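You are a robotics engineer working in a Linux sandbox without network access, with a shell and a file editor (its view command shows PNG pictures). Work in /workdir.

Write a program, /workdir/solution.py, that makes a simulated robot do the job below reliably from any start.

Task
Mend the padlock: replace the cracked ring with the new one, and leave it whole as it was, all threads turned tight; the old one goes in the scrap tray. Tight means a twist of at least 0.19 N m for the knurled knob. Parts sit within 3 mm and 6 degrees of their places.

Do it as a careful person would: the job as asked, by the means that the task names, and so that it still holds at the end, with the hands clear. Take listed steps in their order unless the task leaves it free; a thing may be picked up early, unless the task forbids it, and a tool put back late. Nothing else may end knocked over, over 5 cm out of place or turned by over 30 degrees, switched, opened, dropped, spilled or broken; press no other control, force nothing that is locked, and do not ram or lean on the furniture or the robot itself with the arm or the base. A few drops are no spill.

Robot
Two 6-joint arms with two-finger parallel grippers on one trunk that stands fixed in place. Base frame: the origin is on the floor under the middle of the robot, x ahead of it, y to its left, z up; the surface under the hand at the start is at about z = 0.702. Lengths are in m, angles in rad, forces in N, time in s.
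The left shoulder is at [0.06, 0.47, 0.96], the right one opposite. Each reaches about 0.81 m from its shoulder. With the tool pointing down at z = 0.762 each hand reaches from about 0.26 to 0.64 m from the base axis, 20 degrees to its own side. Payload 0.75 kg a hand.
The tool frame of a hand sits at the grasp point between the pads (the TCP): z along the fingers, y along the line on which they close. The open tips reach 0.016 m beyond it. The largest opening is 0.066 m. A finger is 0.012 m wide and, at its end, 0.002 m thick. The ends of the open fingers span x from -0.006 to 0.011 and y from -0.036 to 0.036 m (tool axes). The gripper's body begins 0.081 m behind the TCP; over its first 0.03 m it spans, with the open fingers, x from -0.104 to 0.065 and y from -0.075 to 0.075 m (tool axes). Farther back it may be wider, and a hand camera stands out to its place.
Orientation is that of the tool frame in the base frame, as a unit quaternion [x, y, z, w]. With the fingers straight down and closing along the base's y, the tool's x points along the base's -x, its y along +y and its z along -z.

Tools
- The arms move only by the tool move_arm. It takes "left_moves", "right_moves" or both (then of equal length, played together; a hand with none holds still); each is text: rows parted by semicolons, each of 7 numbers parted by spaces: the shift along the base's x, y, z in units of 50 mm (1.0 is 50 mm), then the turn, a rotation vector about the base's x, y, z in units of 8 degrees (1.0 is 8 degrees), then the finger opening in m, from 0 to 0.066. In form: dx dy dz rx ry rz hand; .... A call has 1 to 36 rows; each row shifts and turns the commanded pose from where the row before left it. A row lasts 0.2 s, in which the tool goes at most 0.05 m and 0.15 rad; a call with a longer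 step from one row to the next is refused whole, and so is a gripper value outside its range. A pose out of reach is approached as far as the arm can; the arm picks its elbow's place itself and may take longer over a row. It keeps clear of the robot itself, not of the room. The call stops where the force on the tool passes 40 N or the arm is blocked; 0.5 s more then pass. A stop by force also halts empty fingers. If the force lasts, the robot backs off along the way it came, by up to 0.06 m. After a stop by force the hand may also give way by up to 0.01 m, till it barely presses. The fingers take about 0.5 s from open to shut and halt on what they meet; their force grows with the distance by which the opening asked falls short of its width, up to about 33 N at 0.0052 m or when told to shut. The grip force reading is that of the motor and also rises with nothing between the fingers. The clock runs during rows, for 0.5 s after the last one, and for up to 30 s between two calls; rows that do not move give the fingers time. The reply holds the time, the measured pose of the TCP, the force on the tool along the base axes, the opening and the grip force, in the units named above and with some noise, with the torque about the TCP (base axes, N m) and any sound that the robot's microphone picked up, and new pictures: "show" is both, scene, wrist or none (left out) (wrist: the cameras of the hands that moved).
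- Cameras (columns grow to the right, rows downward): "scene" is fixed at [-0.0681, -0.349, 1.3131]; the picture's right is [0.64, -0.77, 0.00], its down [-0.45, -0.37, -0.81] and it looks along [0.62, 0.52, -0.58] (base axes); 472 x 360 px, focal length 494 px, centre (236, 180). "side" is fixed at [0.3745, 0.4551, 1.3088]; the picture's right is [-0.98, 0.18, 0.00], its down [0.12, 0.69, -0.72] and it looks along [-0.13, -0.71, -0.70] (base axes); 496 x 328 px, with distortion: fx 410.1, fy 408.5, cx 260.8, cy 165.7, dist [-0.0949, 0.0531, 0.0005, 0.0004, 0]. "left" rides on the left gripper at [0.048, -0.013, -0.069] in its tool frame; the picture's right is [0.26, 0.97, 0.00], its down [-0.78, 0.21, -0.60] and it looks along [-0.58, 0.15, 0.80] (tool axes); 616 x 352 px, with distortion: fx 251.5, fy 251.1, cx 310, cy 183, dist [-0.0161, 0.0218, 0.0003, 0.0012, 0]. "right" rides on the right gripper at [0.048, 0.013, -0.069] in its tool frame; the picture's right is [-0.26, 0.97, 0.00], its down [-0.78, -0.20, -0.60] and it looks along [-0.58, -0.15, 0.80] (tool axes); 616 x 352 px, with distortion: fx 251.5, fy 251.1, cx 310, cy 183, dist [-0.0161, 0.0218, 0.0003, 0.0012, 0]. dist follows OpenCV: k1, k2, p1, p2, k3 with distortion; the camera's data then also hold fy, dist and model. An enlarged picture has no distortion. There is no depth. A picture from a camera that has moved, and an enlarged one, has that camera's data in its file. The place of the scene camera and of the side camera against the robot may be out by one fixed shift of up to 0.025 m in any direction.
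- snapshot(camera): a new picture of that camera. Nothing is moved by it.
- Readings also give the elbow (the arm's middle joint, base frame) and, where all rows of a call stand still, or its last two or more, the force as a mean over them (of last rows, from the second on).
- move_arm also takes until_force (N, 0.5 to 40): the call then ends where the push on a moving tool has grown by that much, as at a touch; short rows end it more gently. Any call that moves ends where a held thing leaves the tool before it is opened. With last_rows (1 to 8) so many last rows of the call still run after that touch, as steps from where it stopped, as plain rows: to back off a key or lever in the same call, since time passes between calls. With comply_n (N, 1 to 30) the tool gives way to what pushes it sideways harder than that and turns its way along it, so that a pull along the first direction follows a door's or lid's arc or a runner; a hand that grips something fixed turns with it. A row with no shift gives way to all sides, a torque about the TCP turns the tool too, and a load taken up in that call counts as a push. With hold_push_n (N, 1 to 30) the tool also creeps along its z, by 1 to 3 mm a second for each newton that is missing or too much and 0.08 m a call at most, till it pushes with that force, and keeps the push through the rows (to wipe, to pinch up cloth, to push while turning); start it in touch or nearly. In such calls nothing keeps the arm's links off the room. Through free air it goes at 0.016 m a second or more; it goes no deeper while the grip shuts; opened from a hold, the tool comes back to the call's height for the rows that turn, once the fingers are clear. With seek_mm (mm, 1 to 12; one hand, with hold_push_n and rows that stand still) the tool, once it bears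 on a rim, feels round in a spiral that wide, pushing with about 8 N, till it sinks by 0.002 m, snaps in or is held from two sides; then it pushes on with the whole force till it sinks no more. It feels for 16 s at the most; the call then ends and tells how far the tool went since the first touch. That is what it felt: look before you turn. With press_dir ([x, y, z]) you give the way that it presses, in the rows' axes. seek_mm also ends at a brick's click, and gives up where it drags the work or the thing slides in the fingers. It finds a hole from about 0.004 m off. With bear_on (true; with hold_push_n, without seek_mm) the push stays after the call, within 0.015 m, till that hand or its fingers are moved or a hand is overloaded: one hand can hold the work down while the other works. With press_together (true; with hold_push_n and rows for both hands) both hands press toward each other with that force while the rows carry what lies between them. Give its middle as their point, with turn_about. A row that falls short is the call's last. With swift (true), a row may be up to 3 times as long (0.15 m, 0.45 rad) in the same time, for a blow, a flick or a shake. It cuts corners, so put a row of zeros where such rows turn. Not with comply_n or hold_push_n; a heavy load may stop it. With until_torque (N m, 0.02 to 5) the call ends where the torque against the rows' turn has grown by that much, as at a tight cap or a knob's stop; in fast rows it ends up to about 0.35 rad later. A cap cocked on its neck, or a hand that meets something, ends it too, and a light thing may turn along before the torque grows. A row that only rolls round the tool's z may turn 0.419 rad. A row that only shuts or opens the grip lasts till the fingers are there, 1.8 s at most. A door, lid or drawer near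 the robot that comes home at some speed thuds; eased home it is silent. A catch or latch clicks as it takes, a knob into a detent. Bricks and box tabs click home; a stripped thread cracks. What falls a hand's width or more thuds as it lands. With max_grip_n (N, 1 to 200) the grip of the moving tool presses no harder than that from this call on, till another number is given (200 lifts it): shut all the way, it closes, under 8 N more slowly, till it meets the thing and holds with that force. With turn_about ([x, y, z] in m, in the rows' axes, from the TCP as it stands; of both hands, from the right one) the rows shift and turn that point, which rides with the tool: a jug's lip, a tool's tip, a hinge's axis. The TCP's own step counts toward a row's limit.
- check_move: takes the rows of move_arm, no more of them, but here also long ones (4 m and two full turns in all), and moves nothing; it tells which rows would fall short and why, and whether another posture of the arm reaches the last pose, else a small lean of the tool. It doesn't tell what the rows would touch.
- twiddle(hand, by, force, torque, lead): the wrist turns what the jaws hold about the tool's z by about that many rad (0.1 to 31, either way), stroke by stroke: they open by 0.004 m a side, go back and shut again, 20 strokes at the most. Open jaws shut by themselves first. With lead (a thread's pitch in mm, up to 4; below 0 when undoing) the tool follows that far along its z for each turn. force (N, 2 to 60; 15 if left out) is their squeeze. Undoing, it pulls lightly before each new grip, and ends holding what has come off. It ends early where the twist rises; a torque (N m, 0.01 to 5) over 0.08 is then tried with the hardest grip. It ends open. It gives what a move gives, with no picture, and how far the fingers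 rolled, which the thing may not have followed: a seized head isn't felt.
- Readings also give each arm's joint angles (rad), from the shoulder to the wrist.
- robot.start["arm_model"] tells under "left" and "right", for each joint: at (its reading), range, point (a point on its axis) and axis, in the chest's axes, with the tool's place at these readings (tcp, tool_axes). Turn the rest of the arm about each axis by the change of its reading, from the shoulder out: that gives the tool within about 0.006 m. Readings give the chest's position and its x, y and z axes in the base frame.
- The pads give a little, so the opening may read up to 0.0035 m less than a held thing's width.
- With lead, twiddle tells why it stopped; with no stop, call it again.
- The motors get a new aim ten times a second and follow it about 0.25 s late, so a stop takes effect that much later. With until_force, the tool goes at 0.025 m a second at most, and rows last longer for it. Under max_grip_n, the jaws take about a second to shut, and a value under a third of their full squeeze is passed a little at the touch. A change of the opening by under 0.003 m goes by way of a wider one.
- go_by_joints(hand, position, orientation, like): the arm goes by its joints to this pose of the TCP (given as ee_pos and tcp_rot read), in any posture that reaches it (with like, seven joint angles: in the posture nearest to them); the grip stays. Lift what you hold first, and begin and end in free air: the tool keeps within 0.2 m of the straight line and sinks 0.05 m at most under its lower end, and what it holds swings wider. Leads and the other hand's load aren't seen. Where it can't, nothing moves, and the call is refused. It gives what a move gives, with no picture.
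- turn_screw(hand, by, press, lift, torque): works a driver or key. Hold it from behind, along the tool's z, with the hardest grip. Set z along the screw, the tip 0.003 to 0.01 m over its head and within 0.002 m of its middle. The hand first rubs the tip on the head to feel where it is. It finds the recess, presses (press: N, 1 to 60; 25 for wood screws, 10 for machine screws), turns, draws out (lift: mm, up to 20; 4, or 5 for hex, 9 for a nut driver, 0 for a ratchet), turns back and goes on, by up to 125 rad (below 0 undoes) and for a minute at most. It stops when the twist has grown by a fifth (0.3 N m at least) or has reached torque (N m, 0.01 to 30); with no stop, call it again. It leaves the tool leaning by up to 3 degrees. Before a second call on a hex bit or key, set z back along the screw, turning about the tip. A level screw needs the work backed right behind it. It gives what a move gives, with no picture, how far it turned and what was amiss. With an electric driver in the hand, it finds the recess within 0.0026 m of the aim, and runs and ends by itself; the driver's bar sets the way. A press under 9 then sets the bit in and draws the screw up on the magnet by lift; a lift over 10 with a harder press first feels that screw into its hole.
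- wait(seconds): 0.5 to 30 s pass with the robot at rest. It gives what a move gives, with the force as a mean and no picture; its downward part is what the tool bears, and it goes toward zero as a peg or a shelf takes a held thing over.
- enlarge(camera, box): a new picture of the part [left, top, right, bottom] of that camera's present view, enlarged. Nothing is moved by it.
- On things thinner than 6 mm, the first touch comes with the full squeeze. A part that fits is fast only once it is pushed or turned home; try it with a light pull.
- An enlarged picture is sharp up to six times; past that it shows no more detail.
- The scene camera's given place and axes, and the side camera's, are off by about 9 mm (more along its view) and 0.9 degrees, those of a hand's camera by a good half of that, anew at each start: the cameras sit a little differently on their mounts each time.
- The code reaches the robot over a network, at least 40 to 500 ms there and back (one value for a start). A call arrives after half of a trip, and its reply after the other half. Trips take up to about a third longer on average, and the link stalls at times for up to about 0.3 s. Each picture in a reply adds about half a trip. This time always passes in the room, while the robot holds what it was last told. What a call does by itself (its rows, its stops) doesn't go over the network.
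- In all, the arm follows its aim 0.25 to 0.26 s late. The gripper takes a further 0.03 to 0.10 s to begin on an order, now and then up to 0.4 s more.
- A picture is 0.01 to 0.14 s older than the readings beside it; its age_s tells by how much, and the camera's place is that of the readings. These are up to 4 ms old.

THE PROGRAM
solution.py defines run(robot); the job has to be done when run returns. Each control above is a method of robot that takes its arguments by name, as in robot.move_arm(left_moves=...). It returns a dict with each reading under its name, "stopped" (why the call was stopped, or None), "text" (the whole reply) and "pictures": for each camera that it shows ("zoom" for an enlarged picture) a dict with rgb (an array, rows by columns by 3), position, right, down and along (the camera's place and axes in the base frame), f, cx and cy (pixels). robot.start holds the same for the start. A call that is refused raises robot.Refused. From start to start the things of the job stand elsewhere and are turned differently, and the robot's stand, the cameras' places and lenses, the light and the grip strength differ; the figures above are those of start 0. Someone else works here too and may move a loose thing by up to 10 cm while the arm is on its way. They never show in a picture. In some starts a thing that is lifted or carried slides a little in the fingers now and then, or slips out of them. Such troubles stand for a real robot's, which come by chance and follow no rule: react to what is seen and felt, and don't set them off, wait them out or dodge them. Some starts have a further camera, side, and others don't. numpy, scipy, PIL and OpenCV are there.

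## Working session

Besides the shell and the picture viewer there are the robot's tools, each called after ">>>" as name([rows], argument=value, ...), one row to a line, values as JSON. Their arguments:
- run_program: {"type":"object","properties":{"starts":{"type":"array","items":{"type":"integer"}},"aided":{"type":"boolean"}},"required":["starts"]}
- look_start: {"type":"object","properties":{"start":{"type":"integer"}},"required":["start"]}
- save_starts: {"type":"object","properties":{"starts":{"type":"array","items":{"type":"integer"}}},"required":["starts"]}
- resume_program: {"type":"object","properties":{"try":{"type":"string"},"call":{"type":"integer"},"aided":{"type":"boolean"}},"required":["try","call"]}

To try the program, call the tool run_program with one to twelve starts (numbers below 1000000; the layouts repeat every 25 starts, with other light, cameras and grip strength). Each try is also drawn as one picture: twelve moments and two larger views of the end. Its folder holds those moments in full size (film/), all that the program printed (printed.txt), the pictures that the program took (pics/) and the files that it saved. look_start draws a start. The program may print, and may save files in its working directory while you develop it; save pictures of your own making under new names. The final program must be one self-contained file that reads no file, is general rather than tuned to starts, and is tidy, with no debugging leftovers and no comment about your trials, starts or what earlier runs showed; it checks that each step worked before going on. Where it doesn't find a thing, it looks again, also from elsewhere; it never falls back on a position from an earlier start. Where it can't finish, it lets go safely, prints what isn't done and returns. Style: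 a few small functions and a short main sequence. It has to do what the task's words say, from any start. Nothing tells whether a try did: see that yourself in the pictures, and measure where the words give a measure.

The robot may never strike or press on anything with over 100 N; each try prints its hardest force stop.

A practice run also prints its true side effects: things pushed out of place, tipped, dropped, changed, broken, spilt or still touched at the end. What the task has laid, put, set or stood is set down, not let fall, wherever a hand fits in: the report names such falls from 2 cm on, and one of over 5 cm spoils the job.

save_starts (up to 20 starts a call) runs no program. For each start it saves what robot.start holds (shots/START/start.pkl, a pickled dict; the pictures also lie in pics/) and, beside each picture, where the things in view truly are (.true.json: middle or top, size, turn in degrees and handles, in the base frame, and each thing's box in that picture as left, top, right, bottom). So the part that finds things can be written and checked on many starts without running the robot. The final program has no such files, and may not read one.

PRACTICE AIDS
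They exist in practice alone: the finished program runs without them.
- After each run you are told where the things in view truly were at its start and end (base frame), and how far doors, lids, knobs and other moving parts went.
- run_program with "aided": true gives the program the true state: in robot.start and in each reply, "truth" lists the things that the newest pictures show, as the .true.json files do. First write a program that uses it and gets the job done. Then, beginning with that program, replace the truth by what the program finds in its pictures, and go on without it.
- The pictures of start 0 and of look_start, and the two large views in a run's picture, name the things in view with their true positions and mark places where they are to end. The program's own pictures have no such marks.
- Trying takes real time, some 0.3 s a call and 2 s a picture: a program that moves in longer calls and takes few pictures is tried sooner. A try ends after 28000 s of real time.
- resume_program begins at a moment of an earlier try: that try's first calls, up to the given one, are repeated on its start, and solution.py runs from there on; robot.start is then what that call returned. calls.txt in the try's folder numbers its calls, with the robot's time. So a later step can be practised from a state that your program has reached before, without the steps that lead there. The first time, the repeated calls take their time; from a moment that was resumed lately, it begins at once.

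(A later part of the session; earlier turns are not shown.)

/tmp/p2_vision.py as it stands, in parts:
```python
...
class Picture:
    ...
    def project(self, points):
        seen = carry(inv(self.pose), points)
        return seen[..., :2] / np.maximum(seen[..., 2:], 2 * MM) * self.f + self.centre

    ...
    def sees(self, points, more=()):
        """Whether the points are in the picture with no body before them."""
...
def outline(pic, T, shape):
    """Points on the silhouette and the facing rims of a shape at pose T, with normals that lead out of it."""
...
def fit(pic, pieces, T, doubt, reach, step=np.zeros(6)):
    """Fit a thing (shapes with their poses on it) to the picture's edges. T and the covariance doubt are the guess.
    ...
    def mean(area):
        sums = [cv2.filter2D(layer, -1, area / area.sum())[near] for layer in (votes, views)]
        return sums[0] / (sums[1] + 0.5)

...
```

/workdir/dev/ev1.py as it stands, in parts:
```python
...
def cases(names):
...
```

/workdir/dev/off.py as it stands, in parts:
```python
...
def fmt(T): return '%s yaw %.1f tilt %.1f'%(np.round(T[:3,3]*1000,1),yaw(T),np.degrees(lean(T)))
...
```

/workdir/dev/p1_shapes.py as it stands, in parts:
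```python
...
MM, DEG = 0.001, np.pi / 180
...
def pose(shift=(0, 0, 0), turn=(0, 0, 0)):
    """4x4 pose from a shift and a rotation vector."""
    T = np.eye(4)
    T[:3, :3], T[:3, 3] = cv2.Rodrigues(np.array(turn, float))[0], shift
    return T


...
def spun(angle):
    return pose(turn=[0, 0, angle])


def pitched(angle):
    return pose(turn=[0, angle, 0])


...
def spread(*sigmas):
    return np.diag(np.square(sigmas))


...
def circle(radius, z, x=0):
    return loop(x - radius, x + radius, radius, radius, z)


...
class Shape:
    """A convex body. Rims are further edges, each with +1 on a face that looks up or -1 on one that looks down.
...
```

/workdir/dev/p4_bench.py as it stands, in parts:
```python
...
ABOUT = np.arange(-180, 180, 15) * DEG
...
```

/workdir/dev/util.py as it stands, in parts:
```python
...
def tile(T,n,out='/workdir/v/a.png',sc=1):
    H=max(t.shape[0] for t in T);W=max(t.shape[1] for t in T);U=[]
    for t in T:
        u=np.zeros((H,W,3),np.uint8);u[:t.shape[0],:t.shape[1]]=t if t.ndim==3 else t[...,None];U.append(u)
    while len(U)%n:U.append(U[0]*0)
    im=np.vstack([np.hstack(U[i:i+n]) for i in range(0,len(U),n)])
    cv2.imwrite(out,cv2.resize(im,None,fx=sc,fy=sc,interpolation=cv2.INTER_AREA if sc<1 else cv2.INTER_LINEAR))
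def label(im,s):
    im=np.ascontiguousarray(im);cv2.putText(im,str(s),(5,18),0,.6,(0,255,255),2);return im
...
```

View /workdir/v/a.png

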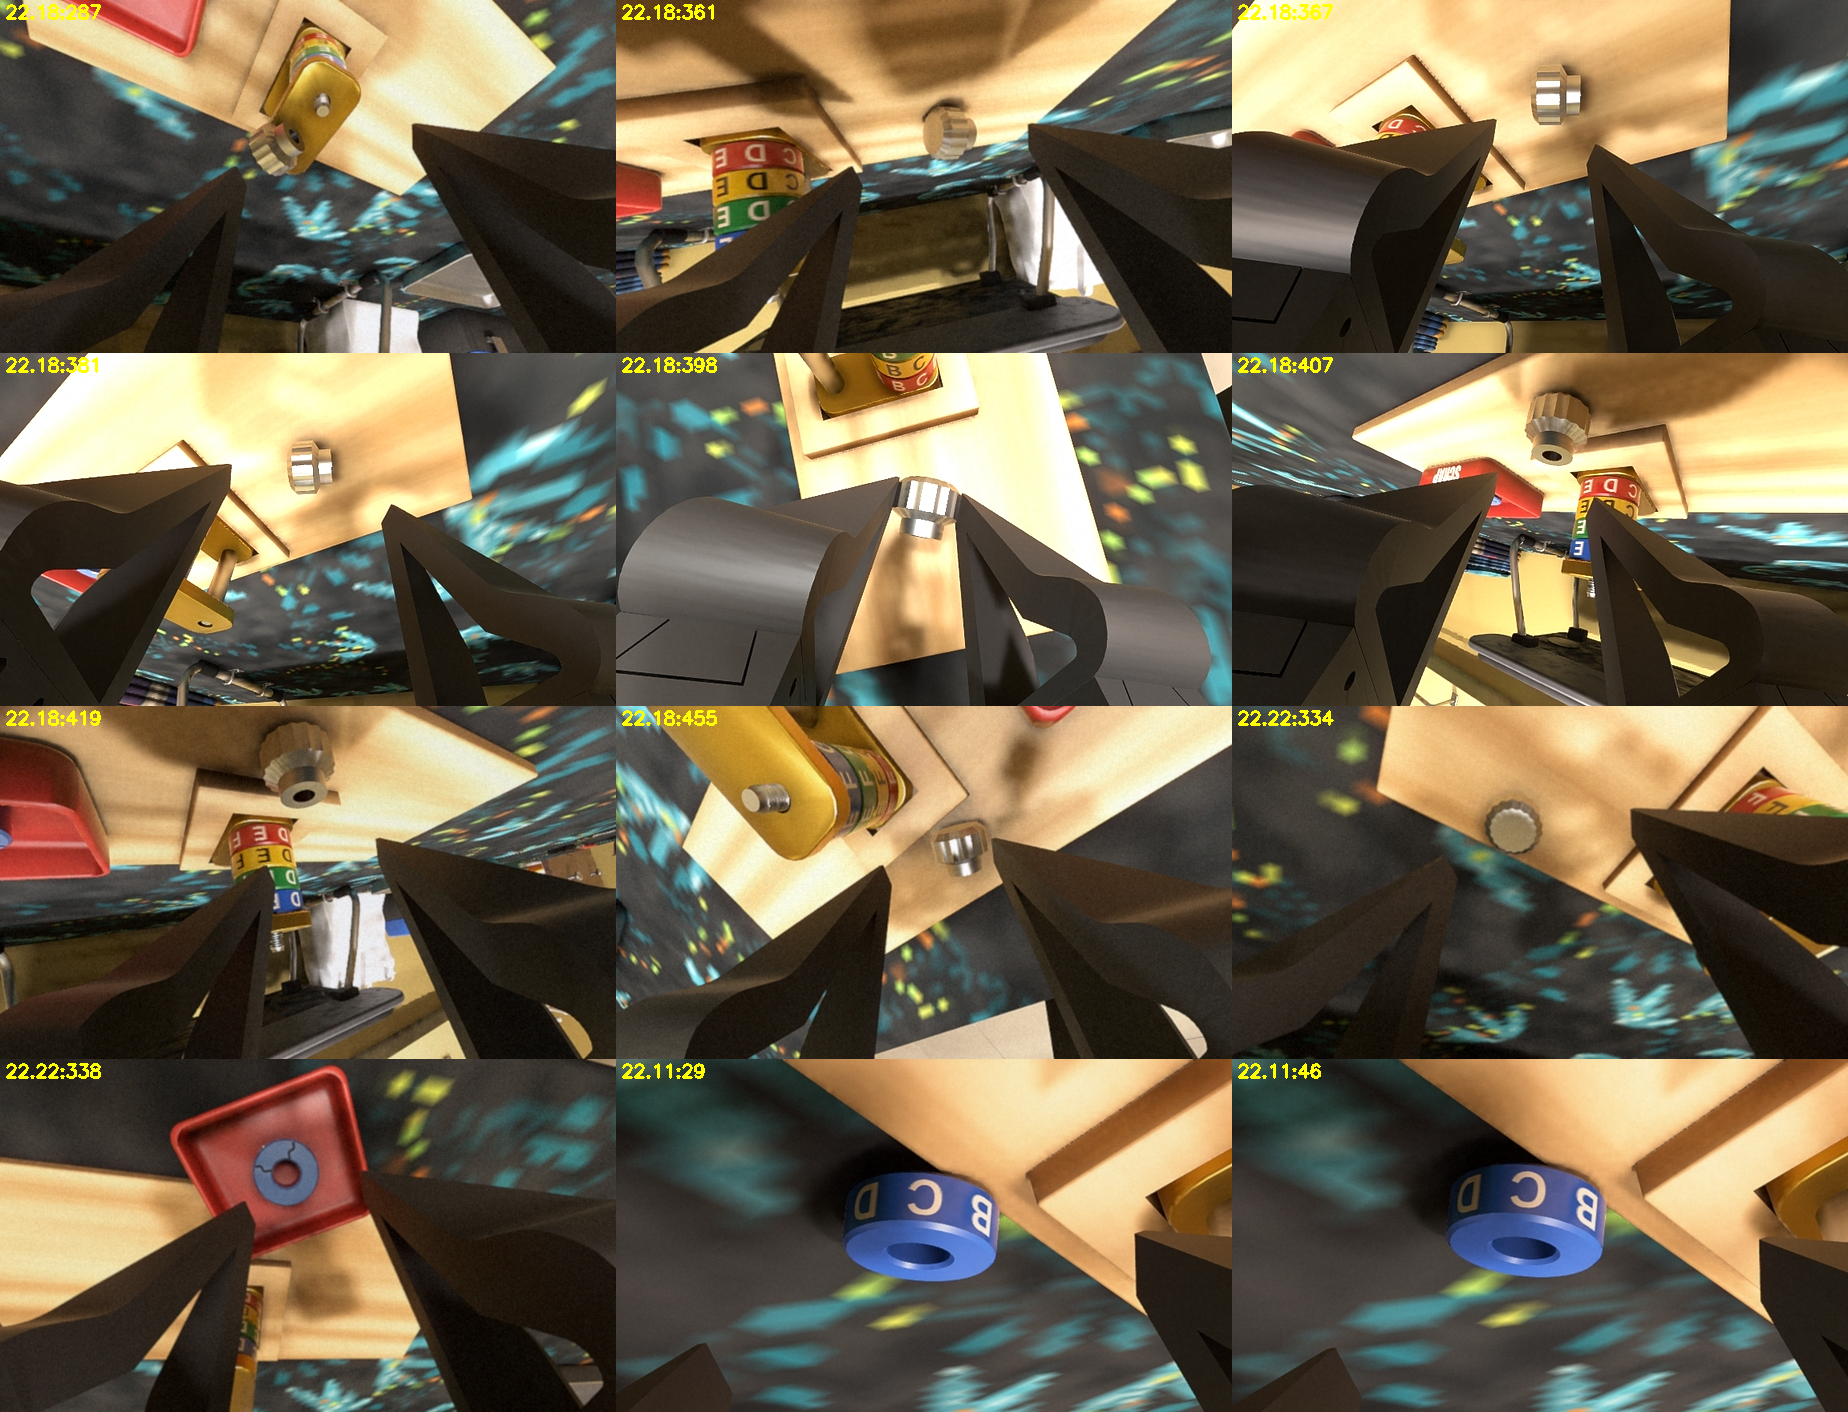

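```bash
cd /workdir && export OMP_NUM_THREADS=1 OPENBLAS_NUM_THREADS=1 && cat > /tmp/t.py <<'E'
__name__='x'
exec(open('/workdir/dev/ev1.py').read())
from scipy.optimize import minimize
P=[p for p in cases(['22.18']) if p['c'] in(287,361,367,381,398,407,419,455,434,444,426,274)]
def model(v):
    R,zt,zb,rt,rb,zs,rn,rh=v
    H=Shape('any',[circle(rb,zs),circle(R,zb),circle(R,zt),circle(rt,11)],[(circle(rt,11)[::-1],1)])
    N=Shape('any',[circle(rn,-11),circle(rn,zs)],[(circle(rn,-11)[::-1],-1),(circle(rh,-11),-1)])
    return [H,N]
def grads(pic):
    im=cv2.GaussianBlur(np.sqrt(pic.rgb+10),(0,0),.5);return [cv2.Sobel(im,-1,*d)/8 for d in((1,0),(0,1))]
def pts(pic,M,T):
    o=[]
    for s in M:
        a,n=outline(pic,T,s);k=pic.sees(a,[(m,T,-.1*MM) for m in M if m is not s]);o.append((a[k],n[k]))
    return [np.vstack(c) for c in zip(*o)]
def sc(p,M,T,e=.5):
    a,n=pts(p['pic'],M,T);at=p['pic'].project(a)[:,None].astype('f')
    if len(a)<12: return 0
    gx,gy=[cv2.remap(g,at,None,cv2.INTER_LINEAR)[:,0] for g in p['g']]
    a=norm(gx*n[:,:1]+gy*n[:,1:],axis=-1);b=norm(gx*n[:,1:]-gy*n[:,:1],axis=-1)
    return ((a*a-b*b)/(a*a+b*b+e*e)).mean()
v=np.array([13.3,7.8,-2,10.75,10.75,-4,7.8,4.2]);M=model(v)
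for p in P:
    p['g']=grads(p['pic']);t=p['truth']['knurled knob'];c=t['centre']-p['B'];best=[]
    for y in ABOUT[::2] if 20<t['tilt']<160 else [0]:
        T=pose(c)@spun(y)@pitched(t['tilt']*DEG)
        s,_,sh=fit(p['pic'],[(m,np.eye(4)) for m in M],T,spread(.002,.002,.002,.15,.15,.001),6);T=T@pose(s[:3],s[3:]);best.append((sc(p,M,T),T))
    p['T']=max(best,key=lambda b:b[0])[1]
    print(p['c'],np.round(sorted([b[0] for b in best])[::-1],2),fmt(p['T']))
for it in range(2):
    for p in P:
        r=minimize(lambda x:-sc(p,M,p['T']@pose(x[:3]*MM,[x[3]*.05,x[4]*.05,0]))+.003*norm((p['T']@pose(x[:3]*MM))[:3,3]-(p['truth']['knurled knob']['centre']-p['B']))**2*1e6,np.zeros(5),method='Powell',options=dict(xtol=.05,ftol=.003),bounds=[(-1.5,1.5)]*5).x
        p['T']=p['T']@pose(r[:3]*MM,[r[3]*.05,r[4]*.05,0])
    for j in range(8):
        ds=np.arange(-1.5,1.6,.25);f=[np.mean([sc(p,m,p['T']) for p in P]) for m in [model(v+np.eye(8)[j]*d) for d in ds]];v[j]+=ds[np.argmax(f)]
    M=model(v);print(v,max(f))
I=[]
for p in P:
    pic=p['pic'];s=6;im=cv2.resize(pic.rgb[...,::-1].astype(np.uint8),None,fx=s,fy=s,interpolation=cv2.INTER_CUBIC)
    for u in pic.project(pts(pic,M,p['T'])[0]): cv2.circle(im,tuple((((u+.5)*s-.5)*8).round().astype(int)),12,(0,255,0),-1,cv2.LINE_AA,3)
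    u=pic.project(p['T'][:3,3])*s;I.append(label(cv2.getRectSubPix(im,(460,460),(float(u[0]),float(u[1]))),p['c']))
tile(I,4)
E
python3 /tmp/t.py
```

```text
274 [0.7] [ -0.6  -0.8 106.6] yaw 0.0 tilt 1.8
287 [0.53 0.29 0.28 0.24 0.22 0.18 0.13 0.1  0.1  0.07 0.07 0.04] [28.5 -9.7 82.6] yaw 154.5 tilt 92.3
361 [0.59 0.55 0.43 0.39 0.38 0.32 0.31 0.3  0.28 0.25 0.24 0.18] [ 5.5 94.1 15. ] yaw -100.2 tilt 89.1
367 [0.54 0.26 0.25 0.18 0.17 0.17 0.15 0.11 0.09 0.06 0.02 0.01] [ 8.  94.1 14.5] yaw -119.0 tilt 86.2
381 [0.7  0.33 0.27 0.24 0.22 0.22 0.21 0.12 0.12 0.1  0.04 0.  ] [ 7.7 94.7 14.9] yaw -117.5 tilt 89.8
398 [ 0.61  0.42  0.3   0.28  0.23  0.22  0.18  0.16  0.11  0.09 -0.01 -0.02] [ 6.1 94.2 49. ] yaw -117.3 tilt 87.8
407 [0.67] [-60.3  -2.1  12.2] yaw -179.9 tilt 175.6
419 [0.57] [-60.2  -4.4  13.2] yaw 180.0 tilt 175.7
426 [0.49] [-55.8  -4.6  52.9] yaw -180.0 tilt 179.2
434 [0.4  0.19 0.17 0.15 0.13 0.13 0.12 0.12 0.1  0.09 0.07 0.05] [-60.9  -9.5  15. ] yaw -28.5 tilt 86.5
444 [0.42 0.34 0.17 0.11 0.11 0.1  0.1  0.08 0.07 0.07 0.01 0.  ] [-64.7 -14.7  45.4] yaw 150.0 tilt 90.6
455 [0.48 0.31 0.28 0.23 0.21 0.2  0.19 0.18 0.16 0.16 0.13 0.1 ] [-53.7 -18.5  15.5] yaw 151.9 tilt 90.2
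[13.3   7.8  -2.   10.75 10.75 -4.    7.8   4.2 ] 0.5902354247367686
[13.3   8.05 -2.   10.75 10.75 -4.    7.8   4.2 ] 0.5911761534045517
```

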